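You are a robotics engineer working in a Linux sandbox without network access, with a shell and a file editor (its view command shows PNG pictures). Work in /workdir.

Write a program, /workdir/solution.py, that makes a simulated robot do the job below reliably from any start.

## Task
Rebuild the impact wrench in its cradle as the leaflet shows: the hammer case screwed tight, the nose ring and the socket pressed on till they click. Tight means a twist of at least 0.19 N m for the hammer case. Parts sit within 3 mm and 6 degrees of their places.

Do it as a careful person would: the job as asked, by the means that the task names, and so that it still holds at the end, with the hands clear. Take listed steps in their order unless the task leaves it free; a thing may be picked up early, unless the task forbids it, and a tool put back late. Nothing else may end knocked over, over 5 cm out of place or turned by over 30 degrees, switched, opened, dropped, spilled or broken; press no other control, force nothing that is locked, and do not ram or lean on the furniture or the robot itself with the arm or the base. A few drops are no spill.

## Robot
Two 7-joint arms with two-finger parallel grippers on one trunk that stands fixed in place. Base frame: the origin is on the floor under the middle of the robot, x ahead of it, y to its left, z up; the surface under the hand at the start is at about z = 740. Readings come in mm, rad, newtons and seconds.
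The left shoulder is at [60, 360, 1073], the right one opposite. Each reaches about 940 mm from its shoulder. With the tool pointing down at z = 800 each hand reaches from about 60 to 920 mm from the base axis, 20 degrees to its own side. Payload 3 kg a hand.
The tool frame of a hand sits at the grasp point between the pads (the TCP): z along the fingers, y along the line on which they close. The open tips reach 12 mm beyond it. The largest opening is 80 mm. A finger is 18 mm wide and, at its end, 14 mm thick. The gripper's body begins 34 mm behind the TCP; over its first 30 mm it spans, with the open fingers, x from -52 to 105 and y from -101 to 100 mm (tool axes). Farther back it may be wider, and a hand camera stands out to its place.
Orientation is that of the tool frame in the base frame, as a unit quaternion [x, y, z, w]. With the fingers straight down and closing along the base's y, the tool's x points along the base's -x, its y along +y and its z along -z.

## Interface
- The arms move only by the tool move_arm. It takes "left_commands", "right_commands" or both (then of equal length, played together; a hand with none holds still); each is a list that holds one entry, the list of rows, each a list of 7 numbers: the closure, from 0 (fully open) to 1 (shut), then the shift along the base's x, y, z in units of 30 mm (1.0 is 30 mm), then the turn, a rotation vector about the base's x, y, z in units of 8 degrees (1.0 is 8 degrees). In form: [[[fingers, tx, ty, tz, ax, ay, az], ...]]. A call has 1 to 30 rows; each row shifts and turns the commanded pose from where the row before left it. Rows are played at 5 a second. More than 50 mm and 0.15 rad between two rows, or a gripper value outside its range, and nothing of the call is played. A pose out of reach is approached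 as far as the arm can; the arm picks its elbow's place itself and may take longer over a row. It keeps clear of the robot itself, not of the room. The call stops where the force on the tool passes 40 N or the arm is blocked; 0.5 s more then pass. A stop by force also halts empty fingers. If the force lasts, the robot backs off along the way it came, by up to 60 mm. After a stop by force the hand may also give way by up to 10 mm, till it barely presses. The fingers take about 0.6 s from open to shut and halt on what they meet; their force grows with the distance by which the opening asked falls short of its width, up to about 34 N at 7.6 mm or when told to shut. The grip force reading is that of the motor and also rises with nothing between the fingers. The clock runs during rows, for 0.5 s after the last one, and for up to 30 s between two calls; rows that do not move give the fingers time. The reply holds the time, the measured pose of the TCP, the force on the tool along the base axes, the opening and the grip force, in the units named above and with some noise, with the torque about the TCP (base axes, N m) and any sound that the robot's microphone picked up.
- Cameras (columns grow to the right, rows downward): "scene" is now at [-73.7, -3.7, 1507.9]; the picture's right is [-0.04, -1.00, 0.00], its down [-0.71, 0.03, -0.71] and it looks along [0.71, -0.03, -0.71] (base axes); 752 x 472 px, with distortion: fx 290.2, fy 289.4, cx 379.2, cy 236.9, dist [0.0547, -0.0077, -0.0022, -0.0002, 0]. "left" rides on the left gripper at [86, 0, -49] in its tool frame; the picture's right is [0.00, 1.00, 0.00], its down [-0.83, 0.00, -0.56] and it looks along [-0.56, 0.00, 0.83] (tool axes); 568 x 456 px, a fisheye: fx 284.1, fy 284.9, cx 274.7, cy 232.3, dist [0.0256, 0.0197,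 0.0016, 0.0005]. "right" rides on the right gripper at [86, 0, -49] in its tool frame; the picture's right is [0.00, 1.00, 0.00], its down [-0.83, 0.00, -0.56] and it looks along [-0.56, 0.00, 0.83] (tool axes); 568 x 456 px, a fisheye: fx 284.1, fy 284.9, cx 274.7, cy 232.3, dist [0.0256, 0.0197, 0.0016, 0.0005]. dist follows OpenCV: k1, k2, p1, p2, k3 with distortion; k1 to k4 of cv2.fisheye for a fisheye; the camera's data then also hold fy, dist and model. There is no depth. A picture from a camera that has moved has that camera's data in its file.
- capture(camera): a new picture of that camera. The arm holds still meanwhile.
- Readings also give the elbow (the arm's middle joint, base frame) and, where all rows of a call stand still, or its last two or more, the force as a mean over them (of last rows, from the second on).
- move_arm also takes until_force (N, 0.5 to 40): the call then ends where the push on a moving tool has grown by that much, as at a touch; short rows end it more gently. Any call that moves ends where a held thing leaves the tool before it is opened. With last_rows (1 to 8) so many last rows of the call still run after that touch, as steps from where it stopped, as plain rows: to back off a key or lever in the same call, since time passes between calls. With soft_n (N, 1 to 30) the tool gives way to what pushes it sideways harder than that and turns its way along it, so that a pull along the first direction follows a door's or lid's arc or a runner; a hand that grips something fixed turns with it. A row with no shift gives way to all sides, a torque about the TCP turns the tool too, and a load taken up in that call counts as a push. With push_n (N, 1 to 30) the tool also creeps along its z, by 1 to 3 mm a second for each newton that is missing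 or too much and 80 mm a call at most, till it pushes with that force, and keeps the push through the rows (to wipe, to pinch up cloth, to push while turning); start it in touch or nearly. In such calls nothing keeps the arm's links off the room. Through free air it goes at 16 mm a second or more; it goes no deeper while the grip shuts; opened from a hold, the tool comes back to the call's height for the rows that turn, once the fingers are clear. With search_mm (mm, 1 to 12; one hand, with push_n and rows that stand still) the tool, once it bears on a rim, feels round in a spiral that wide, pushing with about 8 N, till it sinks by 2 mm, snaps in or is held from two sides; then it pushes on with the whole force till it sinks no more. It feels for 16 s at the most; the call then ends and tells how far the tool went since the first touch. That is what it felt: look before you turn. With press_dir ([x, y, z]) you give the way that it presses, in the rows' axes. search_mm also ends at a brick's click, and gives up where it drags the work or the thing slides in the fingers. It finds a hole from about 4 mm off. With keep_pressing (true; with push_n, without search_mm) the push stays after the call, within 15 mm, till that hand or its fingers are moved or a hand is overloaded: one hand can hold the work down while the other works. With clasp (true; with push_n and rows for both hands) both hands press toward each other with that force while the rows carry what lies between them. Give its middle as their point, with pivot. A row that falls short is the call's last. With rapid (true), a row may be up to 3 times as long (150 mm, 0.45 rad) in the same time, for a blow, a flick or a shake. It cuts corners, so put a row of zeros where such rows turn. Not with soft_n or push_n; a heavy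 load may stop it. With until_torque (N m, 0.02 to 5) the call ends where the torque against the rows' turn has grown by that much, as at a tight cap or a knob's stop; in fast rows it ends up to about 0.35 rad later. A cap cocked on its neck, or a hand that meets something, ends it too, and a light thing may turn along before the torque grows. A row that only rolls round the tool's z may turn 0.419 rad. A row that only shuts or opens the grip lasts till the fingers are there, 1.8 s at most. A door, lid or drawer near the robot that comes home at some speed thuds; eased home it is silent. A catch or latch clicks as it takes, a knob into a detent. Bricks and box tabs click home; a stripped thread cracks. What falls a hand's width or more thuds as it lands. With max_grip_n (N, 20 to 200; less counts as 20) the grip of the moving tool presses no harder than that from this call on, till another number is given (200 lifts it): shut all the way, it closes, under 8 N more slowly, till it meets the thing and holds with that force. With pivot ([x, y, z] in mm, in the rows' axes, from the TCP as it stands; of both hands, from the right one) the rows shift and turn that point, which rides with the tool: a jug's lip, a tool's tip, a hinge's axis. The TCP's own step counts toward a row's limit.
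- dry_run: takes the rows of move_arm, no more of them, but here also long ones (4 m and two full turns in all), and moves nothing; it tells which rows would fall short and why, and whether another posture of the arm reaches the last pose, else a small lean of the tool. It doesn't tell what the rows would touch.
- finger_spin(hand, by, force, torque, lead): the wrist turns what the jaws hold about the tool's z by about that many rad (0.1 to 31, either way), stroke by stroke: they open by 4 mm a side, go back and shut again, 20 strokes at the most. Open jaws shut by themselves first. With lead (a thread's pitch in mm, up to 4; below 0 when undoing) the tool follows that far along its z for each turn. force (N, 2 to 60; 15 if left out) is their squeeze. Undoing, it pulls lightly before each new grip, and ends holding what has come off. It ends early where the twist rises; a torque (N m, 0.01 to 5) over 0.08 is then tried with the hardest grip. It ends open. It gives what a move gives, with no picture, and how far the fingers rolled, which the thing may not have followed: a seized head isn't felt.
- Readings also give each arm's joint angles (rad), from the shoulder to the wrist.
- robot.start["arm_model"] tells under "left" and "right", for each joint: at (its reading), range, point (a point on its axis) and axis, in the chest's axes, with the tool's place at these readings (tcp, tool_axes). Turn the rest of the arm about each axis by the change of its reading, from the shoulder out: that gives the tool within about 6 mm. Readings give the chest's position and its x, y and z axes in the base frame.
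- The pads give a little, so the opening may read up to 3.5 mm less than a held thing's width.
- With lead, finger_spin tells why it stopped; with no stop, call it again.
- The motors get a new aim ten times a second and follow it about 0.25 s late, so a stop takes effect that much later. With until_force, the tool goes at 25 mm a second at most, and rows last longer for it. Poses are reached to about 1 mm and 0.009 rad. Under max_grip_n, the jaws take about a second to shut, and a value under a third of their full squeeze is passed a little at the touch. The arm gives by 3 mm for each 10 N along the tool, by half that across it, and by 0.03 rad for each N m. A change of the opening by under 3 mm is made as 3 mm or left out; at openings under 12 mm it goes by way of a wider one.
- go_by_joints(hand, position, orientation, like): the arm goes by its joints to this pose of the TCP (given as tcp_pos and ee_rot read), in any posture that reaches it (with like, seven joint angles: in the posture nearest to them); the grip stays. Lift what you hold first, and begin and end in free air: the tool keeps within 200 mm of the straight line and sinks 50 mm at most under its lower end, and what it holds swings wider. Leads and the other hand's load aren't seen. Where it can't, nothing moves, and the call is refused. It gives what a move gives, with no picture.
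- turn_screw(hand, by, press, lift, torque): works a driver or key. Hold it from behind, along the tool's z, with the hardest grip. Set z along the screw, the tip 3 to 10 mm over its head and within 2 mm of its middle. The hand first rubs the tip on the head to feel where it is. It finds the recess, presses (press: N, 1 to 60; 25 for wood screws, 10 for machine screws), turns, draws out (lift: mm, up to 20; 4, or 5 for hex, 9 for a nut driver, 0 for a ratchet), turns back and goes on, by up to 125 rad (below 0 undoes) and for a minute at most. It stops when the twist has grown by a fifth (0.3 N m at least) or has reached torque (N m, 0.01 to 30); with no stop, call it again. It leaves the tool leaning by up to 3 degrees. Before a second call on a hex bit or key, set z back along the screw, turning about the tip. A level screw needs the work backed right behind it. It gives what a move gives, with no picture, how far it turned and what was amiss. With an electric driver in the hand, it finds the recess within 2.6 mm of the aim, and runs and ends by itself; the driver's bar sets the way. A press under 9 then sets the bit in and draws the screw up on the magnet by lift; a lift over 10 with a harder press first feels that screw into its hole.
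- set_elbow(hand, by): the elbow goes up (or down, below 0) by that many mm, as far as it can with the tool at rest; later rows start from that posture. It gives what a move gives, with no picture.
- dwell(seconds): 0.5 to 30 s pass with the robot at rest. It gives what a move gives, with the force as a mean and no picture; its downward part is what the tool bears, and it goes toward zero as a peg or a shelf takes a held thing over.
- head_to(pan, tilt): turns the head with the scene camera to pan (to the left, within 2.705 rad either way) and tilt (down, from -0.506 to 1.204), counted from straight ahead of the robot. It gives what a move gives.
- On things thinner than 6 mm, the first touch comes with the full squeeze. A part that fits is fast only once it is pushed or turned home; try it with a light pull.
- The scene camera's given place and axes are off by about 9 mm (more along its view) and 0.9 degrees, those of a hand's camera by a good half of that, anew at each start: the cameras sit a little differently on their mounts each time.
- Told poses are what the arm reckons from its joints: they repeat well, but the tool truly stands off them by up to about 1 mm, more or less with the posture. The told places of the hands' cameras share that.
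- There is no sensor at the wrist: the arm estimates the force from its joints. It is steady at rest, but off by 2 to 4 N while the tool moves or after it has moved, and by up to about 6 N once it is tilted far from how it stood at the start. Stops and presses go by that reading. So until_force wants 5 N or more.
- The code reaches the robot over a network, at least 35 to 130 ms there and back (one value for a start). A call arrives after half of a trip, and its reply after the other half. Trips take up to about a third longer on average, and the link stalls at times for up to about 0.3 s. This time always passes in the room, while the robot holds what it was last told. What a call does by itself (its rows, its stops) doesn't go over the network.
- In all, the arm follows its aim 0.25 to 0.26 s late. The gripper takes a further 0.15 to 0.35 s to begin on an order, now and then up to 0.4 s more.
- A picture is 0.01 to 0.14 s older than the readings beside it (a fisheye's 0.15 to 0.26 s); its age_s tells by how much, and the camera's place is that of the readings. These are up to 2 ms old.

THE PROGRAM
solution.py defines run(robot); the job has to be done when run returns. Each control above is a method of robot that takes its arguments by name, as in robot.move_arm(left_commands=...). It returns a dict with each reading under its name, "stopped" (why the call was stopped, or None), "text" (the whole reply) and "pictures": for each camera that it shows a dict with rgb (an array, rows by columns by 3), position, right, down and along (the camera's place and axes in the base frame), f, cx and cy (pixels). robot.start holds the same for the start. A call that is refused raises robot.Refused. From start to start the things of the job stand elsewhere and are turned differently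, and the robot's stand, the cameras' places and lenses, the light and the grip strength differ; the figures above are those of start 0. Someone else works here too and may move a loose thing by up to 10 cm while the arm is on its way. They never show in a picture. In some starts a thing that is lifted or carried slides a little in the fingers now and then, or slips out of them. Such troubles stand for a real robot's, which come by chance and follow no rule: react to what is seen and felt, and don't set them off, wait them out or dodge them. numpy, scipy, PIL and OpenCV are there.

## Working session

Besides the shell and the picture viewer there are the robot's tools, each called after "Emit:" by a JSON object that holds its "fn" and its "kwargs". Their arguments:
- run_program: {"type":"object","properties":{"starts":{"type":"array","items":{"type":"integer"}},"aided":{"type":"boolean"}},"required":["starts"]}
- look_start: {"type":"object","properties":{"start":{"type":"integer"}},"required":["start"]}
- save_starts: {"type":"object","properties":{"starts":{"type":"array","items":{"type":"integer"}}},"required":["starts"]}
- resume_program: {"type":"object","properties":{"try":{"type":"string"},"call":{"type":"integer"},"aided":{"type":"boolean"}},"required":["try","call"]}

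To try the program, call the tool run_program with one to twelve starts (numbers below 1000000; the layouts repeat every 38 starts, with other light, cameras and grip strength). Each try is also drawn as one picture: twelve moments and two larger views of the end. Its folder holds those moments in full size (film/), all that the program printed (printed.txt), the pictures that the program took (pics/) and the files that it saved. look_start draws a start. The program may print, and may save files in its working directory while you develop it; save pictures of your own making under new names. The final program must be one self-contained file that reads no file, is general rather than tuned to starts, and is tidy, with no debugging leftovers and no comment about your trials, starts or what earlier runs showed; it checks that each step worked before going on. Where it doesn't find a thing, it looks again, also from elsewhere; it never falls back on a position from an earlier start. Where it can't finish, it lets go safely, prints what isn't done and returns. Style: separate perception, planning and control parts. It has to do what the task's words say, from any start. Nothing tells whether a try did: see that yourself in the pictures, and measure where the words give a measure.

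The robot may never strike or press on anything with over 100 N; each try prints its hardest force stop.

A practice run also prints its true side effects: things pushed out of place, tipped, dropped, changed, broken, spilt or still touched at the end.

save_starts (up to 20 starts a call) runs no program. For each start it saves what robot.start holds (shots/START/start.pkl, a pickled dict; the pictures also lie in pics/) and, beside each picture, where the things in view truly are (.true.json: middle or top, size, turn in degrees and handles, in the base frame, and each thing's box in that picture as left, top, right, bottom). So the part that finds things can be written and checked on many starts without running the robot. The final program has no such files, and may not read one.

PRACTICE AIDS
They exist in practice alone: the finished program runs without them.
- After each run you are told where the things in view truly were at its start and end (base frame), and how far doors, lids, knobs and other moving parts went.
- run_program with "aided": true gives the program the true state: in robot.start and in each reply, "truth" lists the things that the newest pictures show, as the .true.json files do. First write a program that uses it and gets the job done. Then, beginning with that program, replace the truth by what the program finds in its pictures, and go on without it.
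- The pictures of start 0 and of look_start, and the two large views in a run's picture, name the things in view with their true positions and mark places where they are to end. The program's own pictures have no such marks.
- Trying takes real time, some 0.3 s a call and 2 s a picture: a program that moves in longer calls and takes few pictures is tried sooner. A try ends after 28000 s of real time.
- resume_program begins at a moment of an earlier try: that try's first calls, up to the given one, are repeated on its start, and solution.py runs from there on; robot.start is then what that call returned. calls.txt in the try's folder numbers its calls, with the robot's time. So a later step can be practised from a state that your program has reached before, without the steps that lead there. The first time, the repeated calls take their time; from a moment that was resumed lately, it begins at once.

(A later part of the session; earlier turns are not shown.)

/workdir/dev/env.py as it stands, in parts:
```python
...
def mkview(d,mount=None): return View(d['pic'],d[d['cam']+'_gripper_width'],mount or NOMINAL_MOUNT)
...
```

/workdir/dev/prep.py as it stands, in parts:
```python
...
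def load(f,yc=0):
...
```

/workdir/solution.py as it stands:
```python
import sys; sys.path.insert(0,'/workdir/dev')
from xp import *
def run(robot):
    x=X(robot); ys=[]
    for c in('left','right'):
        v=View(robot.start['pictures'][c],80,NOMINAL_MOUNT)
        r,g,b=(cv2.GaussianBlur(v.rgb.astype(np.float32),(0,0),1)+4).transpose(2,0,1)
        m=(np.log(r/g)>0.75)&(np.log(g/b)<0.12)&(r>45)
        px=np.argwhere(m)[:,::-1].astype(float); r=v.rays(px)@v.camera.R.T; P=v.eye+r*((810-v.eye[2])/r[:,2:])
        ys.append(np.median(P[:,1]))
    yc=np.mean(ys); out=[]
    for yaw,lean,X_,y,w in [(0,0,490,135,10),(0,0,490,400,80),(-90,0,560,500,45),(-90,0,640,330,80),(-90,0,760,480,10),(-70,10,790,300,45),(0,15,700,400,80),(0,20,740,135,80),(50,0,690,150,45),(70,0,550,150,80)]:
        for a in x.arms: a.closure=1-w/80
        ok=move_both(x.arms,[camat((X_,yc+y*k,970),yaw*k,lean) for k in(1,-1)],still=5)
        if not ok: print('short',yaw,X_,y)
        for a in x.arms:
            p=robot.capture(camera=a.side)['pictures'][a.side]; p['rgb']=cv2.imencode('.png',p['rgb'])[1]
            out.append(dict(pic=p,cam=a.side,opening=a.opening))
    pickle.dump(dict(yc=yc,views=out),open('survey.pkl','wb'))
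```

```bash
cd /workdir; cat src/35_calib.py src/40_search.py src/45_scene.py
```

```text
# ======================================================================
# Perception: how the camera sits on the hand
# ======================================================================

def top_view(view, box, height):
    """The picture laid flat on a level plane (1 pixel a mm) and where that is trustworthy."""
    x, y = np.meshgrid(np.arange(box[0], box[1]), np.arange(box[2], box[3]), indexing="ij")
    points = np.dstack([x, y, np.full(x.shape, height)]).astype(float)
    pixels = view.project(points)
    slant = np.sum((points - view.eye) ** 2, -1) / abs(view.eye[2] - height)
    good = view.framed(pixels) & (pixels[..., 1] < view.centre[1] + 65) & (slant < 480)
    return sample(view.smooth, pixels), good


def match_bench(views, box, height, span, half=13):
    """Marks on the bench that two views share: rows of (view, view, ray, ray)."""
    flats, matches = [], []
    for view in views:
        flat, good = top_view(view, box, height)
        grey = np.log(flat.mean(-1) + 8)
        grey = cv2.GaussianBlur(grey, (0, 0), 1) - cv2.GaussianBlur(grey, (0, 0), 5)
        good = cv2.erode(good.astype(np.uint8), np.ones((2 * half + 9,) * 2, np.uint8))
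        good[:half + span], good[-half - span:], good[:, :half + span], good[:, -half - span:] = 0, 0, 0, 0
        flats.append((grey, good))
    for i, (grey, good) in enumerate(flats):
        corners = cv2.goodFeaturesToTrack(np.clip(grey, -0.12, 0.12), 120, 0.02, 12, mask=good, blockSize=13)
        for c, r in [] if corners is None else corners[:, 0].astype(int):
            patch, wide = grey[r - half:r + half + 1, c - half:c + half + 1], half + span
            for j, (other, other_good) in enumerate(flats):
                if j == i or not other_good[r, c]:
                    continue
                around = other[r - wide:r + wide + 1, c - wide:c + wide + 1]
                peak = sharp_peak(cv2.matchTemplate(around, patch, cv2.TM_CCOEFF_NORMED))
                if peak is not None:
                    here = np.array([box[0] + r, box[2] + c, height], float)
                    there = here + [*(peak - span), 0]
                    rays = unit(views[i].camera.local(here)), unit(views[j].camera.local(there))
                    matches.append((i, j, *rays[0], *rays[1]))
    return np.array(matches).reshape(-1, 8)


def sharp_peak(likeness):
    """The place of a high and pointed peak, finer than a pixel, or None."""
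    a, b = np.unravel_index(likeness.argmax(), likeness.shape)
    if likeness[a, b] < 0.8 or min(a, b) == 0 or max(a, b) == len(likeness) - 1:
        return None
    n = likeness[a - 1:a + 2, b - 1:b + 2].astype(float)
    mixed = (n[2, 2] + n[0, 0] - n[0, 2] - n[2, 0]) / 4
    bend = -np.array([[n[0, 1] + n[2, 1] - 2 * n[1, 1], mixed], [mixed, n[1, 0] + n[1, 2] - 2 * n[1, 1]]])
    if np.linalg.eigvalsh(bend)[0] < 0.015:
        return None
    fine = np.linalg.solve(bend, [(n[2, 1] - n[0, 1]) / 2, (n[1, 2] - n[1, 0]) / 2])
    return np.array([a, b]) + fine if np.abs(fine).max() <= 1 else None


def adjust_bundle(views, matches, mount, slack):
    """The mount, within slack (mm) of the given one, and the small errors of the told tool poses
    that make matching rays meet. Returns the mount, the cameras' poses and the marks' heights."""
    first, second = matches[:, 0].astype(int), matches[:, 1].astype(int)
    tools = np.array([v.tool.R for v in views]), np.array([v.tool.p for v in views])
    scale = np.r_[slack, [0.01] * 3, np.tile([0.3] * 3 + [0.0008] * 3, len(views))]

    def place(x):
        x = (x * scale).reshape(-1, 6)
        new = Pose(Rotation.from_rotvec(x[0, 3:]).as_matrix() @ mount.R, mount.p + x[0, :3])
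        R = Rotation.from_rotvec(x[1:, 3:]).as_matrix() @ tools[0] @ new.R
        p = tools[1] + tools[0] @ new.p + x[1:, :3]
        a = np.einsum("nij,nj->ni", R[first], matches[:, 2:5])
        b = np.einsum("nij,nj->ni", R[second], matches[:, 5:8])
        base, normal = p[second] - p[first], np.cross(a, b)
        far = np.sum(np.cross(base, b) * normal, 1) / np.sum(normal ** 2, 1)
        return new, R, p, np.sum(base * unit(normal), 1), p[first, 2] + a[:, 2] * far

    def errors(x):
        gap = place(x)[3] / 0.3
        return np.r_[gap / (1 + gap ** 2) ** 0.25, x]

    new, R, p, gap, heights = place(least_squares(errors, np.zeros(len(scale))).x)
    return new, [Pose(*pair) for pair in zip(R, p)], heights[np.abs(gap) < 0.5]


def pad_edges(opening):
    """Points and tangents on three edges of each finger pad, in the tool's frame."""
    rows = []
    for side in (-1, 1):
        rows += [(8.75, side * (opening / 2 + y), 9.7, 0, 1, 0) for y in np.arange(2.5, 8.6)]
        rows += [(-8.75, side * (opening / 2 + y), -5.4, 0, 1, 0) for y in np.arange(2.5, 6.6)]
        rows += [(8.75, side * (opening / 2 + 9.3), z, 0, 0, 1) for z in np.arange(-3.5, 8.6, 1.5)]
    return np.array(rows)[:, :3], np.array(rows)[:, 3:]


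def seat_on_fingers(views, mount):
    """Shifts the mount until the fingers are where the pictures show them; also gives the score."""
    def measure(trial, reach):
        rows, gaps, clear = [], [], []
        for view in views:
            view.remount(trial)
            points, tangents = pad_edges(view.opening)
            points, pixels = view.tool(points), view.project(view.tool(points))
            normals = unit(view.project(points + 0.1 * tangents @ view.tool.R.T) - pixels)[:, ::-1] * [1, -1]
            gap, strength = view.edge_offsets(pixels, normals, reach)
            rows.append(-pixel_rates(view, points, pixels, normals) @ view.tool.R)
            gaps.append(gap)
            clear.append(strength)
        return np.vstack(rows), np.concatenate(gaps), np.concatenate(clear)

    def score(trial, reach):
        _, gaps, clear = measure(trial, reach)
        return float(np.mean(clear * np.exp(-(gaps / (0.6 * reach)) ** 2)))

    mount = max((mount.shifted((0, 0, dz)) for dz in np.arange(-16, 16.1)), key=lambda m: score(m, 4))
    for reach in (6, 4, 3, 2, 2):
        rows, gaps, clear = measure(mount, reach)
        weighted = rows.T * clear / (1 + (gaps / (0.5 * reach)) ** 2) ** 2
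        mount = mount.shifted(np.linalg.solve(weighted @ rows + np.eye(3), weighted @ gaps))
    return mount, score(mount, 1.5)


def calibrate(views, box, height):
    """Finds the camera's mount and the bench's height, and corrects the views. None if unsure."""
    matches = match_bench(views, box, height, 18)
    if len(matches) < 60:
        return None
    mount, _, _ = adjust_bundle(views, matches, NOMINAL_MOUNT, (6, 6, 0.1))
    mount, _ = seat_on_fingers(views, mount)
    matches = match_bench(views, box, height, 7)
    if len(matches) < 60:
        return None
    mount, _, _ = adjust_bundle(views, matches, mount, (0.5, 0.5, 0.1))
    mount, score = seat_on_fingers(views, mount)
    _, cameras, heights = adjust_bundle(views, matches, mount, (0.01, 0.01, 0.01))
    for view, camera in zip(views, cameras):
        view.tool = camera @ mount.inv()
        view.remount(mount)
    levels = np.arange(height - 6, height + 6, 0.1)[:, None]
    votes = sum(np.exp(-((heights - levels - up) / 0.4) ** 2).sum(1) for up in (0, BOARD_THICKNESS))
    return (mount, float(levels[votes.argmax(), 0])) if score > 0.45 else None
# ======================================================================
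# Perception: searching for a part
# ======================================================================

class Patch:
    """The edges that a view shows around a point, at 1 pixel a mm, sorted by their direction."""

    DIRECTIONS = 12

    def __init__(self, view, middle, half):
        ahead = unit(middle - view.eye)
        across = unit(np.cross(ahead, view.camera.R[:, 1]))
        self.frame = Pose(np.array([across, np.cross(ahead, across), ahead]).T, view.eye)
        self.depth, self.half = np.linalg.norm(middle - view.eye), half
        u, v = np.meshgrid(*[np.arange(-half, half + 1.0)] * 2)
        pixels = view.project(self.frame(np.dstack([u, v, np.full(u.shape, self.depth)])))
        image = sample(view.smooth, pixels, cv2.INTER_CUBIC)
        dx, dy = (cv2.Sobel(image, -1, *order) / 8 for order in ((1, 0), (0, 1)))
        xx, xy, yy = (dx * dx).mean(-1), (dx * dy).mean(-1), (dy * dy).mean(-1)
        angle = 0.5 * np.arctan2(2 * xy, xx - yy)
        slope = np.sqrt(xx + yy)
        step, grid = np.dstack([np.cos(angle), np.sin(angle)]), np.dstack([u, v]) + half
        crest = (slope >= sample(slope, grid + step)) & (slope >= sample(slope, grid - step))
        contrast = slope / (image.mean(-1) + 25)
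        clear = crest * view.framed(pixels) * contrast / (contrast + 0.05)
        layers = []
        for k in range(self.DIRECTIONS):
            layer = (255 * clear * np.cos(angle - k * np.pi / self.DIRECTIONS) ** 12).astype(np.uint8)
            layers.append(cv2.GaussianBlur(cv2.dilate(layer, np.ones((3, 3), np.uint8)), (0, 0), 1.1))
        self.layers = np.array(layers)

    def project(self, points):
        q = self.frame.local(points)
        return q[..., :2] * self.depth / q[..., 2:] + self.half

    def votes(self, points, tangents, span):
        """How well (0 to 255) each set of edge points meets edges, for shifts of -span to span pixels in twos."""
        pixels = self.project(points)
        along = self.project(points + tangents) - pixels
        layer = np.rint(np.arctan2(along[..., 0], -along[..., 1]) * self.DIRECTIONS / np.pi).astype(int) % self.DIRECTIONS
        windows = sliding_window_view(self.layers, (2 * span + 1,) * 2, (1, 2))[..., ::2, ::2]
        corner = np.clip(np.rint(pixels).astype(int) - span, 0, windows.shape[1] - 1)
        return windows[layer, corner[..., 1], corner[..., 0]].sum(1, dtype=np.uint16) // points.shape[1]


@lru_cache(maxsize=None)
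def aspect(shape, slant, bearing, count=56):
    """Evenly spread edge points (from the middle) and tangents, as seen from one direction."""
    sight = turn(UP, bearing) @ turn((0, 1, 0), slant) @ UP
    points, tangents = shape.outline(shape.middle + 280 * sight, 0.8)
    seen_length = np.cumsum(np.linalg.norm(np.cross(tangents, sight), axis=1))
    chosen = np.searchsorted(seen_length, (np.arange(count) + 0.5) / count * seen_length[-1])
    return np.array([points[chosen] - shape.middle, tangents[chosen]]) @ turn(UP, bearing)


@lru_cache(maxsize=None)
def attitudes(part, tumbled):
    """The ways in which a part may be turned at rest; a tumbled one may also be upside down."""
    shape = part.shape
    tilts = [0, 8, 15, 22, 29] + [80, 91, 102] * part.can_lie
    if tumbled:
        tilts += [40, 52] + [66, 114] * part.can_lie + [180, 170, 160, 150] * (not part.two_way)
    spacing, found = np.clip(260 / shape.radius, 6, 12), []
    for tilt in tilts:
        rolls = np.arange(0, shape.period or 1, 20) if part is not ANVIL or not 60 < tilt < 120 else [0]
        ways = np.linspace(0, 360, max(1, round(360 * np.sin(np.radians(tilt)) / spacing)), endpoint=False)
        found += [turn(UP, way) @ turn((0, 1, 0), tilt) @ turn(UP, roll) for way in ways for roll in rolls]
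    return np.array(found)


def rough_poses(views, shape, around, turns, lows, reach=12, count=3):
    """The likeliest poses with one of the turns, the middle within reach (mm) of around and
    the lowest point at one of the heights in lows."""
    axes = turns[:, :, 2]
    drops = -((shape.skin - shape.middle) @ turns[:, 2].T).min(0)
    middles = np.c_[np.tile(around[:2], (len(turns), 1)), np.mean(lows) + drops]
    steps = np.arange(-reach, reach + 0.1, 1.5)
    shifts = np.stack(np.meshgrid(steps, steps, lows - np.mean(lows)), -1).reshape(-1, 3)
    span = 2 * int(0.6 * reach + 0.2 * np.ptp(lows) + 1)
    total = np.zeros((len(turns), len(shifts)), np.uint16)
    for view in views:
        patch = Patch(view, middles.mean(0), int(shape.radius * 1.1) + span + 6)
        sight = unit(view.eye - middles)
        own = np.einsum("nij,ni->nj", turns, sight)
        slants = 6 * np.rint(np.degrees(np.arccos(own[:, 2])) / 6).astype(int)
        bearings = 10 * np.rint(np.degrees(np.arctan2(own[:, 1], own[:, 0])) / 10).astype(int) % (shape.period or 10)
        edges = np.array([aspect(shape, *key) for key in zip(slants.tolist(), bearings.tolist())])
        side = unit(np.cross(axes, sight))
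        frames = np.stack([np.cross(side, axes), side, axes], 1)
        votes = patch.votes(edges[:, 0] @ frames + middles[:, None], edges[:, 1] @ frames, span)
        cell = np.clip(np.rint((patch.project(middles.mean(0) + shifts) - patch.half + span) / 2), 0, span).astype(int)
        total += votes[:, cell[:, 1], cell[:, 0]]
    best, found = total.max(1) / (255 * len(views)), []
    for _ in range(count):
        k = best.argmax()
        found.append(Fit(Pose(turns[k], middles[k] + shifts[total[k].argmax()] - turns[k] @ shape.middle), best[k]))
        best[axes @ axes[k] > 0.98] = 0
    return found


def tones(rgb):
    """Brightness, warmth and yellowness, each on a log scale."""
    r, g, b = np.moveaxis(np.log(np.maximum(rgb, 0) + 6), -1, 0)
    return np.stack([(r + g + b) / 3, r - b, g - (r + b) / 2], -1)


def tone_match(views, part, pose):
    """How well (0 to 1) the colour inside the part's outline suits the part."""
    shape, seen = part.shape, [np.zeros((0, 3))]
    middle, spread = pose(shape.middle), np.linspace(-1.3, 1.3, 32) * shape.radius
    for view in views:
        ahead = unit(middle - view.eye)
        across = unit(np.cross(ahead, view.camera.R[:, 1]))
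        points = middle + ahead * shape.radius + spread[:, None, None] * across + spread[:, None] * np.cross(ahead, across)
        points = points.reshape(-1, 3)
        points = points[shape.hides(pose.local(points), pose.local(view.eye), -0.8) & view.shows(points)]
        if len(points):
            seen.append(tones(sample(view.smooth, view.project(points)[None]))[0] - view.table_tone)
    seen = np.vstack(seen)
    if not len(seen):
        return 0.0
    off = np.linalg.norm((np.median(seen, 0) - part.tone) / (0.5, 0.3, 0.12))
    return float(np.exp(-0.5 * max(off - 1.3, 0) ** 2))


def best_views(views, point, size, count=5):
    """The nearest views that show all within size (mm) of the point."""
    around = point + size * np.array([[0, 0, 0], [1, 0, 0], [-1, 0, 0], [0, 1, 0], [0, -1, 0]])
    showing = [view for view in views if view.shows(around).all() and np.linalg.norm(view.eye - point) < 450]
    return sorted(showing, key=lambda view: np.linalg.norm(view.eye - point))[:count]


def match_part(views, part, around, lows, tumbled=False, screens=()):
    """The best fit of a part whose middle is near around; its score includes the colour."""
    best = Fit(Pose(), 0.0)
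    reach = 12 if part.shape.radius < 40 else 21
    for rough in rough_poses(views, part.shape, around, attitudes(part, tumbled), lows, reach):
        if rough.score * tone_match(views, part, rough.pose) > 0.2:
            fit = fit_pose(views, part.shape, rough.pose, (3, 3, 3), (8, 8, 8), screens=screens,
                           reaches=(4, 3, 2, 1.5, 1.5), step=2.0)
            fit.score *= tone_match(views, part, fit.pose)
            best = max(best, fit, key=lambda f: f.score)
    return best
# ======================================================================
# Perception: the bench as a whole
# ======================================================================

@dataclass
class Thing:
    """A part and where it is."""
    part: Part
    pose: Pose
    score: float = 1.0

    @property
    def middle(self):
        return self.pose(self.part.shape.middle)

    @property
    def solid(self):
        return self.part.shape, self.pose

    def overlaps(self, other):
        inside = self.part.shape.distance(self.pose.local(other.pose(other.part.shape.skin))) < 1.0
        apart = np.linalg.norm(self.middle - other.middle)
        return inside.mean() > 0.15 or apart < 0.6 * max(self.part.shape.radius, other.part.shape.radius)


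def red_middle(views):
    """Roughly the middle of the red wrench, or None."""
    middles = []
    for view in views:
        r, g, b = np.moveaxis(view.smooth + 4, -1, 0)
        rays = view.rays(np.argwhere((r > 2.1 * g) & (g < 1.13 * b) & (r > 45))[:, ::-1]) @ view.camera.R.T
        rays = rays[rays[:, 2] < -0.2]
        points = view.eye + rays * (TABLE + RIM_HEIGHT - view.eye[2]) / rays[:, 2:]
        points = points[np.linalg.norm(points[:, :2], axis=1) < 1100]
        if len(points) > 400:
            middles.append(np.median(points, 0))
    return np.mean(middles, 0) if middles else None


class Chart:
    """The tones that several views show on a level plane, on a grid of 2 mm."""

    def __init__(self, views, box, height):
        x, y = np.meshgrid(np.arange(box[0], box[1], 2.0), np.arange(box[2], box[3], 2.0), indexing="ij")
        self.points = np.dstack([x, y, np.full(x.shape, height)])
        layers = []
        for view in views:
            layer = tones(sample(view.smooth, view.project(self.points))) - view.table_tone
            near = np.linalg.norm(self.points - view.eye, axis=-1) < 400
            layer[~(near & view.shows(self.points.reshape(-1, 3)).reshape(x.shape))] = np.nan
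            layers.append(layer)
        self.layers = np.array(layers)
        self.count = np.isfinite(self.layers[..., 0]).sum(0)
        self.tone = self.median(self.layers)

    def median(self, layers):
        """The median over the views that show a cell, 0 where none does."""
        index = (np.maximum(self.count - 1, 0) // 2).reshape(1, *self.count.shape, *[1] * (layers.ndim - 3))
        return np.nan_to_num(np.take_along_axis(np.sort(layers, 0), index, 0)[0])

    def at(self, image, points):
        """The values of a map on this grid at some points, 0 beyond its border."""
        return sample(np.pad(image.astype(np.float32), 1), (points[..., 1::-1] - self.points[0, 0, 1::-1]) / 2 + 1)

    def under(self, shape, pose, margin):
        """The cells that a solid covers."""
        cells = np.rint((pose(shape.fine_skin)[:, :2] - self.points[0, 0, :2]) / 2).astype(int)
        cells = cells[((cells >= 0) & (cells < self.count.shape)).all(1)]
        cover = np.zeros(self.count.shape, np.uint8)
        cover[cells[:, 0], cells[:, 1]] = 1
        return cv2.dilate(cover, disc(margin / 2)) > 0

    def table_tone(self):
        """The commonest tone, which is the table's."""
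        seen = self.tone[self.count > 1]
        return np.median(seen[seen[:, 0] < np.percentile(seen[:, 0], 75)], 0)


BOARD_TONE = np.array([0.45, 0.22, 0.06])


def find_board(views, chart, shape):
    """The fit of a parts board, which is paler and warmer than the table."""
    pale = (chart.tone[..., 0] > 0.22) & (chart.tone[..., 1] > 0.08)
    cover = cv2.blur(pale.astype(np.float32), (105, 125), borderType=cv2.BORDER_CONSTANT)
    middle = chart.points[np.unravel_index(cover.argmax(), cover.shape)]
    starts = [Pose(turn(UP, yaw), (*middle[:2], TABLE)) for yaw in (-10, -5, 0, 5, 10)]
    return max((fit_pose(views, shape, start, (20, 20, 0.1), (0.01, 0.01, 5), reaches=(12, 9, 6, 3, 1.5), step=8)
                for start in starts), key=lambda fit: fit.score)


def find_leaflet(charts, housing):
    """The pose of the leaflet's stand, from the line where the table's tone gives way to paper."""
    def contrast(x, yaw):
        line = np.array([x, housing.p[1], 0]) + np.arange(-400, 400, 4)[:, None] * level(yaw + 90)
        total = 0.0
        for chart, paper in zip(charts, papers):
            steps = chart.at(paper, line + np.array([3, 6, 9, -3, -6, -9])[:, None, None] * level(yaw))
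            total += np.sum(steps[:3] - steps[3:])
        return total

    papers = [(chart.tone[..., 0] > 0.25) & (chart.tone[..., 1] < 0.08) for chart in charts]
    x, yaw = max(product(np.arange(200, 340, 3) + housing.p[0], range(-24, 25, 2)), key=lambda key: contrast(*key))
    return Pose(turn(UP, yaw) @ turn((0, 1, 0), -LEAFLET_SLOPE), (x, housing.p[1], TABLE))


def oddness(chart, boards, solids):
    """For each cell, how unlike the bare table or board it looks; 0 under the known solids."""
    on_board = np.any([chart.under(*board, 0) for board in boards], 0).astype(np.uint8)
    offs = [np.linalg.norm((chart.layers - tone) / (0.3, 0.13, 0.06), axis=-1) for tone in (0, BOARD_TONE)]
    off = np.where(cv2.erode(on_board, disc(2)), offs[1],
                   np.where(cv2.dilate(on_board, disc(2)), np.minimum(*offs), offs[0]))
    glitter = chart.median(np.abs(chart.layers[..., 0] - chart.tone[..., 0])) / 0.2
    odd = np.clip(chart.median(off) + glitter - 1.0, 0, 2.5) * (chart.count > 1)
    for solid in solids:
        odd[chart.under(*solid, 7)] = 0
    return odd.astype(np.float32)


def find_parts(views, chart, odd, wanted, tumbled=False, screens=()):
    """Explains the odd places of the chart, the oddest first, by the wanted parts."""
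    lows, guesses, left = TABLE + np.arange(0, 19, 1.5), [], odd.copy()
    likeness = {part: odd * (np.linalg.norm((chart.tone - part.tone) / (0.6, 0.35, 0.14), axis=-1) < 1.6)
                for part in wanted}
    for _ in range(45):
        found = choose_things(guesses, wanted)
        blurred = cv2.GaussianBlur(left, (0, 0), 2.5)
        if blurred.max() < 0.3 or sum(thing.score > 0.42 for thing in found) == len(wanted):
            break
        spot, here = chart.points[np.unravel_index(blurred.argmax(), blurred.shape)], []
        for part, like in likeness.items():
            around = gather(chart.points, np.minimum(like, 1) * (left > 0), spot, part.shape.radius)
            near = [] if around is None else best_views(views, around, 0.5 * part.shape.radius)
            if len(near) > 1:
                fit = match_part(near, part, around, lows, tumbled, screens)
                here.append(Thing(part, fit.pose, fit.score))
        guesses += here
        left[np.linalg.norm(chart.points - spot, axis=-1) < 14] = 0
        best = max(here, key=lambda thing: thing.score, default=None)
        if best and best.score > 0.38:
            left[chart.under(*best.solid, 8 + 0.2 * best.part.shape.height)] = 0
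    return choose_things(guesses, wanted)


def gather(points, weights, spot, radius):
    """The middle of the weights near the spot, or None if they are too few for a thing of this size."""
    for size in (1.7, 1.25, 1.1):
        near = weights * (np.linalg.norm(points - spot, axis=-1) < size * radius)
        if 4 * near.sum() < 0.2 * radius ** 2:
            return None
        spot = np.tensordot(near, points, 2) / near.sum()
    return spot


def choose_things(guesses, wanted):
    """The best guesses that do not overlap, no more of a kind than are wanted."""
    chosen = []
    for guess in sorted(guesses, key=lambda thing: -thing.score):
        room = wanted.count(guess.part) - sum(thing.part is guess.part for thing in chosen)
        if guess.score > 0.28 and room > 0 and not any(guess.overlaps(thing) for thing in chosen):
            chosen.append(guess)
    return chosen
```

```bash
cd /workdir; cat src/50_plan.py src/60_control.py; cat dev/build.py dev/env.py dev/sv.py dev/t22.py dev/t24.py
```

```text
# ======================================================================
# Planning
# ======================================================================

SIDES = {"left": 1, "right": -1}


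def tool_axes(yaw=0.0, lean=0.0):
    """The tool pointing down, then leaning its tip away from the camera's side, then turned."""
    return turn(UP, yaw) @ turn((0, 1, 0), -lean) @ np.diag([-1.0, 1.0, -1.0])


def camera_at(point, yaw=0.0, lean=0.0):
    """The tool's pose that puts its camera at a point."""
    R = tool_axes(yaw, lean)
    return Pose(R, point - R @ NOMINAL_MOUNT.p)


def lean_of(tool):
    return angle_between(tool.axis, -UP)


def shoulder(side):
    return np.array([60.0, 360.0 * SIDES[side], 1073.0])


def wrist_turn(side, tool):
    """The tool's yaw, counted on from the middle of the wrist's range."""
    middle = heading(tool.p - 150 * tool.axis - shoulder(side)) - 45 * SIDES[side]
    yaw = heading(-(swing(tool.axis, -UP) @ tool.R)[:, 0])
    return middle + wrap(yaw - middle), abs(wrap(yaw - middle))


def in_reach(side, tool):
    """Whether the arm is long enough and the wrist turns far enough."""
    wrist = tool.p - 207 * tool.axis - shoulder(side)
    along = wrist @ tool.axis
    stretch = np.hypot(along, np.linalg.norm(wrist - along * tool.axis) - 88)
    return 260 < stretch < 708 and wrist_turn(side, tool)[1] < 152


class Relief:
    """The heights of everything on the bench, on a grid of 1 mm."""

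    CORNER, SIZE = np.array([200, -900]), np.array([1000, 1800])

    def __init__(self, solids):
        self.top = np.full(self.SIZE, TABLE, np.float32)
        for shape, pose in solids:
            points = pose(shape.fine_skin)
            np.maximum.at(self.top, self._cells(points), points[:, 2].astype(np.float32))
        self._widened = {}

    def _cells(self, points):
        return tuple(np.clip(np.rint(points[:, :2] - self.CORNER).astype(int), 0, self.SIZE - 1).T)

    def gap(self, points, margin):
        """How far the points may sink before one is within margin (sideways) of something."""
        if margin not in self._widened:
            self._widened[margin] = cv2.dilate(self.top, disc(margin))
        return float(np.min(points[:, 2] - self._widened[margin][self._cells(points)]))

    def hand_gap(self, tool, opening, margin=2):
        """How far the hand may sink; the body keeps more distance than the fingers."""
        return min(self.gap(tool(fingers(opening).skin), margin), self.gap(tool(PALM.coarse_skin), margin + 5) - 3)


@dataclass
class Grasp:
    """Where the tool goes to take a part, and with what opening."""
    tool: Pose
    opening: float
    cost: float


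def pad_contact(part, tool):
    """The length of the part's waist that lies between the pads, with the tool in the part's frame."""
    _, low, high = part.waist
    points = tool.local(np.arange(low + 0.25, high, 0.5)[:, None] * UP)
    return 0.5 * np.sum((np.abs(points[:, 0]) < 9) & (points[:, 2] > -7) & (points[:, 2] < FINGERTIP))


def fouls(part, tool):
    """Whether the hand would touch the part anywhere but at its waist."""
    width = part.waist[0]
    return (part.shape.distance(tool(fingers(width + 2).skin)).min() < 0.3
            or PALM.distance(tool.local(part.shape.skin)).min() < 1.5)


def grasps(side, thing, relief, slants):
    """The possible grasps of a thing, the cheapest first; slants are the angles off its axis to try."""
    part, pose, found = thing.part, thing.pose, []
    width, low, high = part.waist
    level_roll = heading(pose.R.T @ np.cross(UP, pose.axis)) - 90
    for roll, slant in product(level_roll + np.arange(0, 360, 15), slants):
        R = pose.R @ tool_axes(roll, slant)
        if R[2, 2] > -0.5:
            continue
        for hold, spare in product(part.holds, (13, 8)):
            tool, opening = Pose(R, pose(hold * UP)), min(width + spare, 80)
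            if not in_reach(side, tool):
                break
            back = max(0.0, 0.5 - min(relief.hand_gap(tool, w) for w in (opening, width))) / -R[2, 2]
            tool = tool.shifted(-back * tool.axis)
            contact = pad_contact(part, pose.inv() @ tool)
            if contact < min(5, 0.6 * (high - low)) or fouls(part, pose.inv() @ tool):
                continue
            if min(relief.hand_gap(tool.shifted(-way * tool.axis), opening) for way in (0, 8, 20, 40)) < 0.3:
                continue
            cramped = relief.hand_gap(tool, opening, 6) < 0
            cost = (abs(slant) / 15 + lean_of(tool) / 30 + wrist_turn(side, tool)[1] / 150 + back / 4
                    + 8 / contact + 1.5 * cramped + (13 - spare) / 5 + 8 * R[2, 1] ** 2)
            found.append(Grasp(tool, opening, cost))
    return sorted(found, key=lambda grasp: grasp.cost)


@dataclass
class Setting:
    """How a held part is set on the stack: its home, and how far above it the fingers let go."""
    home: Pose
    fall: float
    cost: float


def settings(side, part, held, homes, relief):
    """The ways to bring a part, held so in the tool's frame, to one of its homes; the cheapest first."""
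    found, opening = [], part.waist[0] + 6
    for home in homes:
        tool = home @ held.inv()
        if not in_reach(side, tool) or lean_of(tool) > 66:
            continue
        fall = max(0.0, 0.6 - min(relief.hand_gap(tool, w) for w in (opening, part.waist[0])))
        if fall <= part.fall:
            cramped = relief.hand_gap(tool.shifted(fall * UP), opening, 4) < 0
            outward = unit(tool.p - shoulder(side))[:2] @ tool.axis[:2]
            slantwise = abs(wrap(heading(tool.R[:, 1]) - 90 + 50 * SIDES[side], 180))
            found.append(Setting(home, fall, fall / 4 + cramped - 4 * outward + slantwise / 60
                                 + wrist_turn(side, tool)[1] / 100))
    return sorted(found, key=lambda setting: setting.cost)


def route(side, start, goal, relief, opening, load=None, clearance=12):
    """Poses that lead from start to goal over everything; load holds points that ride with the tool."""
    riders = np.vstack([fingers(opening).skin, PALM.coarse_skin] + ([] if load is None else [load]))
    yaws = [wrist_turn(side, tool)[0] for tool in (start, goal)]
    count = 1 + int(max(np.linalg.norm((goal.p - start.p)[:2]) / 24, abs(yaws[1] - yaws[0]) / 7.5,
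                        angle_between(start.axis, goal.axis) / 6))
    poses = []
    for share in np.linspace(0, 1, count + 1):
        lean = swing(-UP, unit(start.axis + share * (goal.axis - start.axis)))
        poses.append(Pose(lean @ tool_axes(yaws[0] + share * (yaws[1] - yaws[0])), start.p + share * (goal.p - start.p)))
    heights = np.array([pose.p[2] + max(0.0, clearance - relief.gap(pose(riders), 16)) for pose in poses])
    heights = np.minimum(np.maximum.accumulate(heights), np.maximum.accumulate(heights[::-1])[::-1])
    return [Pose(pose.R, (*pose.p[:2], z)) for pose, z in zip(poses, heights)] + [goal]
# ======================================================================
# Control
# ======================================================================

def tool_axes(yaw=0.0, lean=0.0):
    """The tool pointing down, then leaning its tip away from the camera's side, then turned."""
    return turn(UP, yaw) @ turn((0, 1, 0), -lean) @ np.diag([-1.0, 1.0, -1.0])


class Arm:
    """One arm with its gripper and camera."""

    def __init__(self, robot, side, readings):
        self.robot, self.side, self.readings = robot, side, readings
        self.mount = NOMINAL_MOUNT
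        self.bias = np.zeros(3)
        self.closure = 0.0
        self.aim = self.pose

    def read(self, name):
        return self.readings[f"{self.side}_{name}"]

    @property
    def pose(self):
        return Pose(Rotation.from_quat(self.read("ee_rot")).as_matrix(), self.read("tcp_pos") + self.bias)

    @property
    def opening(self):
        return float(self.read("gripper_width"))

    @property
    def force(self):
        return np.array(self.read("contact_force"))

    def rows(self, path, pace=45.0, still=0):
        """The rows that lead from the present aim through these poses, pace mm a row at most."""
        rows, start = [], self.aim
        for goal in path:
            shift, spin = goal.p - start.p, Rotation.from_matrix(goal.R @ start.R.T).as_rotvec()
            n = int(np.ceil(max(np.linalg.norm(shift) / pace, np.linalg.norm(spin) / min(0.14, pace / 100), 1e-6)))
            rows += [[self.closure, *(shift / 30 / n), *(spin / np.radians(8) / n)]] * n
            start = goal
        return [[float(x) for x in row] for row in rows + [[self.closure, 0, 0, 0, 0, 0, 0]] * still]

    def note(self, reply, aim=None):
        """Takes in a reply; the aim stays as asked only if the tool got there."""
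        self.readings.update({k: v for k, v in reply.items() if k != "pictures"})
        pose = self.pose
        arrived = (aim is not None and not reply["stopped"] and np.linalg.norm(aim.p - pose.p) < 6
                   and Rotation.from_matrix(aim.R @ pose.R.T).magnitude() < 0.04)
        self.aim = aim if arrived else pose
        return arrived

    def move(self, *path, pace=45.0, still=0, **options):
        """Goes through the poses. True if the tool arrived without a stop."""
        rows = self.rows(path, pace, still)
        for first in range(0, len(rows), 30):
            reply = self.robot.move_arm(**{f"{self.side}_commands": [rows[first:first + 30]]}, **options)
            if reply["stopped"]:
                break
        return self.note(reply, path[-1] if path else self.aim)

    def open_to(self, width, still=4, **options):
        self.closure = float(np.clip(1 - width / 80, 0, 1))
        return self.move(still=still, **options)

    def look(self):
        view = View(self.robot.capture(camera=self.side)["pictures"][self.side], self.opening, self.mount)
        change = view.tool.p - self.pose.p
        if np.linalg.norm(self.bias + change) < 2.5:
            self.bias = self.bias + 0.5 * change
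            self.aim = self.aim.shifted(0.5 * change)
        return view


def move_both(arms, goals, still=0):
    """Moves the two arms at once."""
    rows = [arm.rows([goal]) for arm, goal in zip(arms, goals)]
    count = max(map(len, rows)) + still
    rows = [arm.rows([goal], still=count - len(own)) for arm, goal, own in zip(arms, goals, rows)]
    for first in range(0, count, 30):
        reply = arms[0].robot.move_arm(**{f"{arm.side}_commands": [own[first:first + 30]]
                                          for arm, own in zip(arms, rows)})
        if reply["stopped"]:
            break
    return all([arm.note(reply, goal) for arm, goal in zip(arms, goals)])
import glob,sys
def text(extra=()):
    return '\n\n'.join(open(f).read() for f in sorted(glob.glob('/workdir/src/*.py'))+list(extra))
def load():
    import types
    m=types.ModuleType('sol'); sys.modules['sol']=m
    for f in sorted(glob.glob('/workdir/src/*.py')): exec(compile(open(f).read(),f,'exec'),m.__dict__)
    return m
if __name__=='__main__':
    open('/workdir/solution.py','w').write(text(sys.argv[1:]))
import sys; sys.path.insert(0,'/workdir/dev')
import build,pickle,json,time,glob,os
S=build.load(); globals().update({k:v for k,v in S.__dict__.items() if not k.startswith('__')})
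np.set_printoptions(precision=2,suppress=True,linewidth=170)
def mkview(d,mount=None): return View(d['pic'],d[d['cam']+'_gripper_width'],mount or NOMINAL_MOUNT)
def tile(v,c,s,pts=None,n=280,gamma=.65,color=(0,255,0),up=None):
    c=np.array(c,float); z=unit(c-v.eye); x=unit(np.cross(z,UP if up is None else up)); y=np.cross(z,x)
    a=np.linspace(-s,s,n); uv=v.project(c+a[None,:,None]*x+a[:,None,None]*y)
    im=(255*(sample(v.rgb,uv,cv2.INTER_CUBIC)[...,::-1]/255.)**gamma).astype(np.uint8).copy()
    if pts is not None and len(pts):
        d=pts-v.eye; d=d*(np.linalg.norm(c-v.eye)/(d@z))[:,None]; q=(np.c_[d@x,d@y]/s+1)/2*(n-1)
        for p in q: cv2.circle(im,(int(p[0]*8),int(p[1]*8)),6,color,-1,cv2.LINE_AA,3)
    return im
def sheet(tiles,cols,name='a'):
    tiles=list(tiles)
    while len(tiles)%cols: tiles.append(tiles[0]*0)
    cv2.imwrite(f'/workdir/pics/{name}.png',np.vstack([np.hstack(tiles[i:i+cols]) for i in range(0,len(tiles),cols)]))
def truth(s):
    seen={}
    for c in ['scene','left','right']:
        for t in json.load(open(f'/workdir/shots/{s%38}/pics/000_{c}.true.json'))['things']: seen[(t['name'],tuple(t['centre']))]=t
    return list(seen.values())
from env import *
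from xp import NAMES,pp
LEFT=['stator','rotor','plate','carrier','planet','ring gear','cam shaft']; RIGHT=['seat','spring','hammer','anvil','washer','case','nose ring','socket']
def survey(s):
    f=sorted(glob.glob(f'/workdir/runs/*_start{s}/survey.pkl'))[-1]; D=pickle.load(open(f,'rb')); yc=D['yc']; out={}
    C=pickle.load(open(f+'.cal','rb')) if os.path.exists(f+'.cal') else {}
    for h,box in(('left',(470,950,int(yc)-50,int(yc)+550)),('right',(470,950,int(yc)-550,int(yc)+50))):
        V=[View(dict(d['pic'],rgb=cv2.imdecode(d['pic']['rgb'],1)),d['opening'],NOMINAL_MOUNT) for d in D['views'] if d['cam']==h]
        if h not in C:
            m,z=calibrate(V,box,740); C[h]=(m.R,m.p,z,[(v.tool.R,v.tool.p) for v in V]); pickle.dump(C,open(f+'.cal','wb'))
        R,p,z,T=C[h]
        for v,t in zip(V,T): v.tool=Pose(*t); v.remount(Pose(R,p))
        out[h]=(V,z,box)
    return out,yc
def show(V,shape,pose,n=200,screens=()):
    c=pose(shape.skin.mean(0)); s=np.linalg.norm(pose(shape.skin)-c,axis=1).max()*1.05+1
    return [tile(v,c,s,visible_edges(v,shape,pose,2.,screens)[0],n=n) for v in V]
from sv import *
TN={'stator':'copper wound stator','rotor':'magnet rotor','planet gear':'brass planet gear','spring seat':'brass spring seat','spring':'blue spring','hammer':'impact hammer','anvil':'winged anvil','thrust washer':'white thrust washer','nose ring':'rubber nose ring'}
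def scene(s):
    D,yc=survey(s); C=[]; B=[]
    H=Pose(None,(665,round(yc/50)*50,TABLE+RIM_HEIGHT)); box={'left':(484,1000,yc+20,yc+560),'right':(484,1000,yc-560,yc-20)}
    for h in D:
        V,z,_=D[h]
        for v in V: v.tool=v.tool.shifted((0,0,TABLE-z)); v.camera=v.camera.shifted((0,0,TABLE-z)); v.eye=v.camera.p; v.table_tone=0
        tone=Chart(V,(480,880,*box[h][2:]),TABLE).table_tone()
        for v in V: v.table_tone=tone
        c=Chart(V,box[h],TABLE+6); C.append(c); f=find_board(V,c,BOARDS[h]); B.append((BOARDS[h],f.pose))
    L=find_leaflet(C,H)
    return {h:D[h][0] for h in D},H,B,L,box
if __name__=='__main__':
  for s in map(int,sys.argv[1:]):
    D,H,B,L,box=scene(s); print(s,'leaflet',L.p,round(heading(L.R[:,1])-90)); T=truth(s); keep=[]
    for h,wanted in(('left',STEPS[:9]),('right',STEPS[9:])):
        t0=time.time(); c=Chart(D[h],box[h],TABLE+13); odd=oddness(c,B,[(CRADLE,H),(HOUSING,H),(LEAFLET,L)])
        F=find_parts(D[h],c,odd,wanted); o=[]; keep+=[(f.part.name,f.pose.R,f.pose.p) for f in F]
        for f in F:
            ts=[t for t in T if t['name']==TN.get(f.part.name,f.part.name)]
            if not ts: o.append(f'socket {f.middle.round()} t{f.pose.tilt:.0f} {f.score:.2f}'); continue
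            t=min(ts,key=lambda t:np.linalg.norm(f.middle-t['centre'])); e=f.middle-t['centre']
            o.append(f"{f.part.name[:6]} {f.score:.2f}"+(f" !!{e.round()} t{f.pose.tilt:.0f}/{t['tilt']}" if np.linalg.norm(e)>3 or abs(f.pose.tilt-t['tilt'])>4 else ''))
        print(f'  {time.time()-t0:.0f}s','MISSING' if len(F)<len(wanted) else '',' | '.join(o))
    pickle.dump(dict(H=H.p,B=[(b.R,b.p) for _,b in B],L=(L.R,L.p),things=keep),open(f'/workdir/dev/scene{s}.pkl','wb'))
from sv import *
BY={p.name:p for p in STEPS}
print(len(PALM.coarse_skin),len(fingers(30).skin))
for s in map(int,sys.argv[1:]):
    d=pickle.load(open(f'/workdir/dev/scene{s}.pkl','rb')); H=Pose(None,d['H'])
    fixed=[(HOUSING,H),(CRADLE,H),(LEAFLET,Pose(*d['L']))]+[(BOARDS[h],Pose(*b)) for h,b in zip(('left','right'),d['B'])]
    loose=[Thing(BY[n],Pose(R,p)) for n,R,p in d['things']]; stack=[]; print(s)
    for part in STEPS:
        t0=time.time(); th=next((t for t in loose if t.part is part),None)
        if th is None: continue
        loose.remove(th); side='left' if th.pose.p[1]>H.p[1] else 'right'
        rel=Relief(fixed+[t.solid for t in loose+stack])
        off=np.r_[PINS[sum(t.part is PLANET for t in stack)],0] if part is PLANET else 0
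        y0=90 if part in(HAMMER,ANVIL) else 0
        homes=[Pose(turn(UP,y0+y),H.p+off+part.seat*UP) for y in range(0,360,part.shape.period or 15)]
        opts=[th]+([Thing(part,th.pose@Pose(turn((1,0,0),180),part.shape.height*UP))] if part.two_way else [])
        G=sorted([(g,t) for t in opts for g in grasps(side,t,rel,[0]+[k*a for a in(10,20,30,38,45,52,60) for k in(1,-1)])],key=lambda q:q[0].cost); t1=time.time()
        best=None
        for g,t in G[:400]:
            if best and g.cost>best[0]+1: break
            S_=settings(side,part,g.tool.inv()@t.pose,homes,rel)
            if S_ and (best is None or g.cost+S_[0].cost<best[0]): best=(g.cost+S_[0].cost,g,t,S_[0])
        stack.append(Thing(part,homes[0]))
        if best:
            c,g,t,se=best; tool=se.home@(g.tool.inv()@t.pose).inv()
            if '-v' in os.environ.get('V','') or c>4.5 or time.time()-t0>4: print(f'   {part.name:14} {th.middle.round()} t{th.pose.tilt:.0f} n{len(G)} cost {c:.1f} slant {lean_of(tool):.0f} lean {lean_of(g.tool):.0f} open {g.opening-part.waist[0]:.0f} contact {pad_contact(part,t.pose.inv()@g.tool)} fall {se.fall:.1f} yaw {wrist_turn(side,g.tool)[0]:.0f}>{wrist_turn(side,tool)[0]:.0f} {t1-t0:.1f}s+{time.time()-t1:.1f}')
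        else: print(f'   {part.name:14} NONE n{len(G)}',th.middle.round(),f't{th.pose.tilt:.0f}@{heading(th.pose.axis):.0f}')
```

View /workdir/start0/pics/000_scene.png

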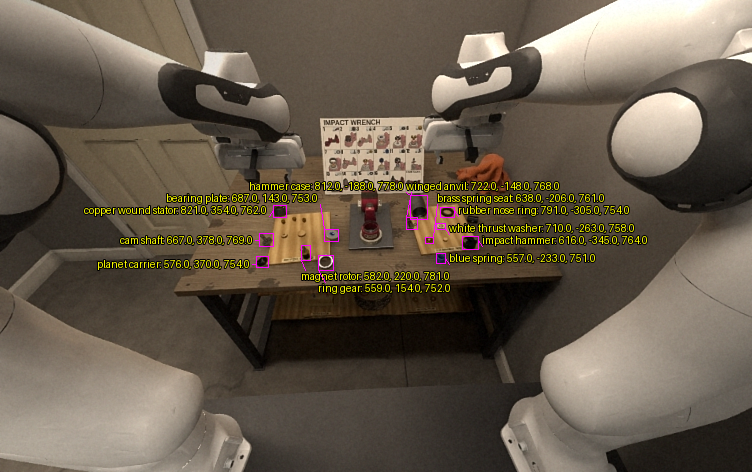

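```bash
cd /workdir; sed -n '/^def run/,$p' solution.py; ls runs/012_start0 runs/011_start12; head -c 1500 runs/012_start0/calls.txt; ls pics | head -50
```

```text
def run(robot):
    x=X(robot); ys=[]
    for c in('left','right'):
        v=View(robot.start['pictures'][c],80,NOMINAL_MOUNT)
        r,g,b=(cv2.GaussianBlur(v.rgb.astype(np.float32),(0,0),1)+4).transpose(2,0,1)
        m=(np.log(r/g)>0.75)&(np.log(g/b)<0.12)&(r>45)
        px=np.argwhere(m)[:,::-1].astype(float); r=v.rays(px)@v.camera.R.T; P=v.eye+r*((810-v.eye[2])/r[:,2:])
        ys.append(np.median(P[:,1]))
    yc=np.mean(ys); out=[]
    for yaw,lean,X_,y,w in [(0,0,490,135,10),(0,0,490,400,80),(-90,0,560,500,45),(-90,0,640,330,80),(-90,0,760,480,10),(-70,10,790,300,45),(0,15,700,400,80),(0,20,740,135,80),(50,0,690,150,45),(70,0,550,150,80)]:
        for a in x.arms: a.closure=1-w/80
        ok=move_both(x.arms,[camat((X_,yc+y*k,970),yaw*k,lean) for k in(1,-1)],still=5)
        if not ok: print('short',yaw,X_,y)
        for a in x.arms:
            p=robot.capture(camera=a.side)['pictures'][a.side]; p['rgb']=cv2.imencode('.png',p['rgb'])[1]
            out.append(dict(pic=p,cam=a.side,opening=a.opening))
    pickle.dump(dict(yc=yc,views=out),open('survey.pkl','wb'))
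runs/011_start12:
calls.txt
film
film.png
pics
printed.txt
solution.py

runs/012_start0:
calls.txt
film
film.png
pics
printed.txt
solution.py
survey.pkl
survey.pkl.cal
1 2.6 s move_arm
2 2.6 s capture
3 2.7 s capture
4 5.5 s move_arm
5 5.6 s capture
6 5.8 s capture
7 9.8 s move_arm
8 9.8 s capture
9 9.9 s capture
10 12.5 s move_arm
11 12.6 s capture
12 12.6 s capture
13 15.2 s move_arm
14 15.3 s capture
15 15.4 s capture
16 18.0 s move_arm
17 18.0 s capture
18 18.1 s capture
19 21.5 s move_arm
20 21.6 s capture
21 21.6 s capture
22 24.4 s move_arm
23 24.5 s capture
24 24.6 s capture
25 27.6 s move_arm
26 27.6 s capture
27 27.7 s capture
28 30.1 s move_arm
29 30.2 s capture
30 30.3 s capture
a.png
b.png
c.png
```

```bash
cd /workdir; cat dev/prep.py | head -30; cat > dev/t26.py <<'E'
from env import *
D=pickle.load(open('/workdir/runs/009_start1/e.pkl','rb'))
print(type(D),len(D), D.keys() if isinstance(D,dict) else D[0].keys())
E
python3 dev/t26.py; sed -n '/^class X/,/^def run/p' solution.py
```

```text
from env import *
def load(f,yc=0):
    c=f+'.cal'
    L=pickle.load(open(f,'rb'))
    if os.path.exists(c): C=pickle.load(open(c,'rb'))
    else:
        C={}
        for h,box in(('left',(470,950,yc-50,yc+550)),('right',(470,950,yc-550,yc+50))):
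            I=[i for i,d in enumerate(L) if d['cam']==h and d['tag']=='survey']
            V=[mkview(L[i]) for i in I]
            m,z=calibrate(V,box,740); C[h]=(m.R,m.p,z,{i:(v.tool.R,v.tool.p) for i,v in zip(I,V)})
        pickle.dump(C,open(c,'wb'))
    for i,d in enumerate(L):
        R,p,z,T=C[d['cam']]; m=Pose(R,p); v=mkview(d,m); v.tag=d['tag']; v.hand=d['cam']; v.table=z
        if i in T: v.tool=Pose(*T[i]); v.remount(m)
        d['v']=v
    return [d['v'] for d in L]
<class 'list'> 54 dict_keys(['stopped', 'clock', 'left_tcp_pos', 'left_ee_rot', 'left_contact_force', 'left_mean force', 'left_moment', 'left_gripper_width', 'left_grip_force', 'left_joint angles', 'left_elbow', 'right_tcp_pos', 'right_ee_rot', 'right_contact_force', 'right_mean force', 'right_moment', 'right_gripper_width', 'right_grip_force', 'right_joint angles', 'right_elbow', "left joints allow a turn about the tool's z of", "right joints allow a turn about the tool's z of", 'chest position', 'chest axes', 'head pan, tilt', 'truth', 'pic', 'cam', 'tag'])
```

```bash
cd /workdir; cat > dev/t26.py <<'E'
from env import *
for f in('009_start1','008_start12'):
  D=pickle.load(open(f'/workdir/runs/{f}/e.pkl','rb'))
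  for h in('left','right'):
    E=[];A=[]
    for d in D:
        if d['cam']==h:
            v=mkview(d); E.append(v.tool.p-d[h+'_tcp_pos']); A.append(np.degrees(Rotation.from_matrix(v.tool.R@Rotation.from_quat(d[h+'_ee_rot']).as_matrix().T).as_rotvec()))
    print(f,h,len(E),np.mean(E,0),np.std(E,0),np.mean(A,0),np.std(A,0))
print(D[3]['left_ee_rot'],D[3]['left_tcp_pos'],D[3]['pic']['position'],D[3]['pic']['right'],D[3]['pic'].keys())
E
python3 dev/t26.py; grep -n "class X" -A45 dev/rig.py | head -80
```

```text
009_start1 left 25 [-0.54 -0.1  -0.15] [0.15 0.2  0.14] [-0.    0.01 -0.05] [0.06 0.04 0.04]
009_start1 right 29 [-0.01 -0.64  0.57] [0.15 0.19 0.13] [-0.01 -0.   -0.07] [0.04 0.05 0.03]
008_start12 left 33 [-0.47 -0.74 -0.17] [0.16 0.19 0.19] [ 0.    0.07 -0.11] [0.04 0.05 0.05]
008_start12 right 25 [ 0.49 -0.74  0.61] [0.19 0.16 0.15] [-0.03  0.09 -0.11] [0.04 0.05 0.05]
[0.0, 1.0, -0.001, -0.001] [599.8, 249.9, 950.6] [513.6 249.4 999.2] [ 0.  1. -0.] dict_keys(['position', 'right', 'down', 'along', 'f', 'cx', 'cy', 'fy', 'dist', 'model', 'age_s', 'rgb'])
```

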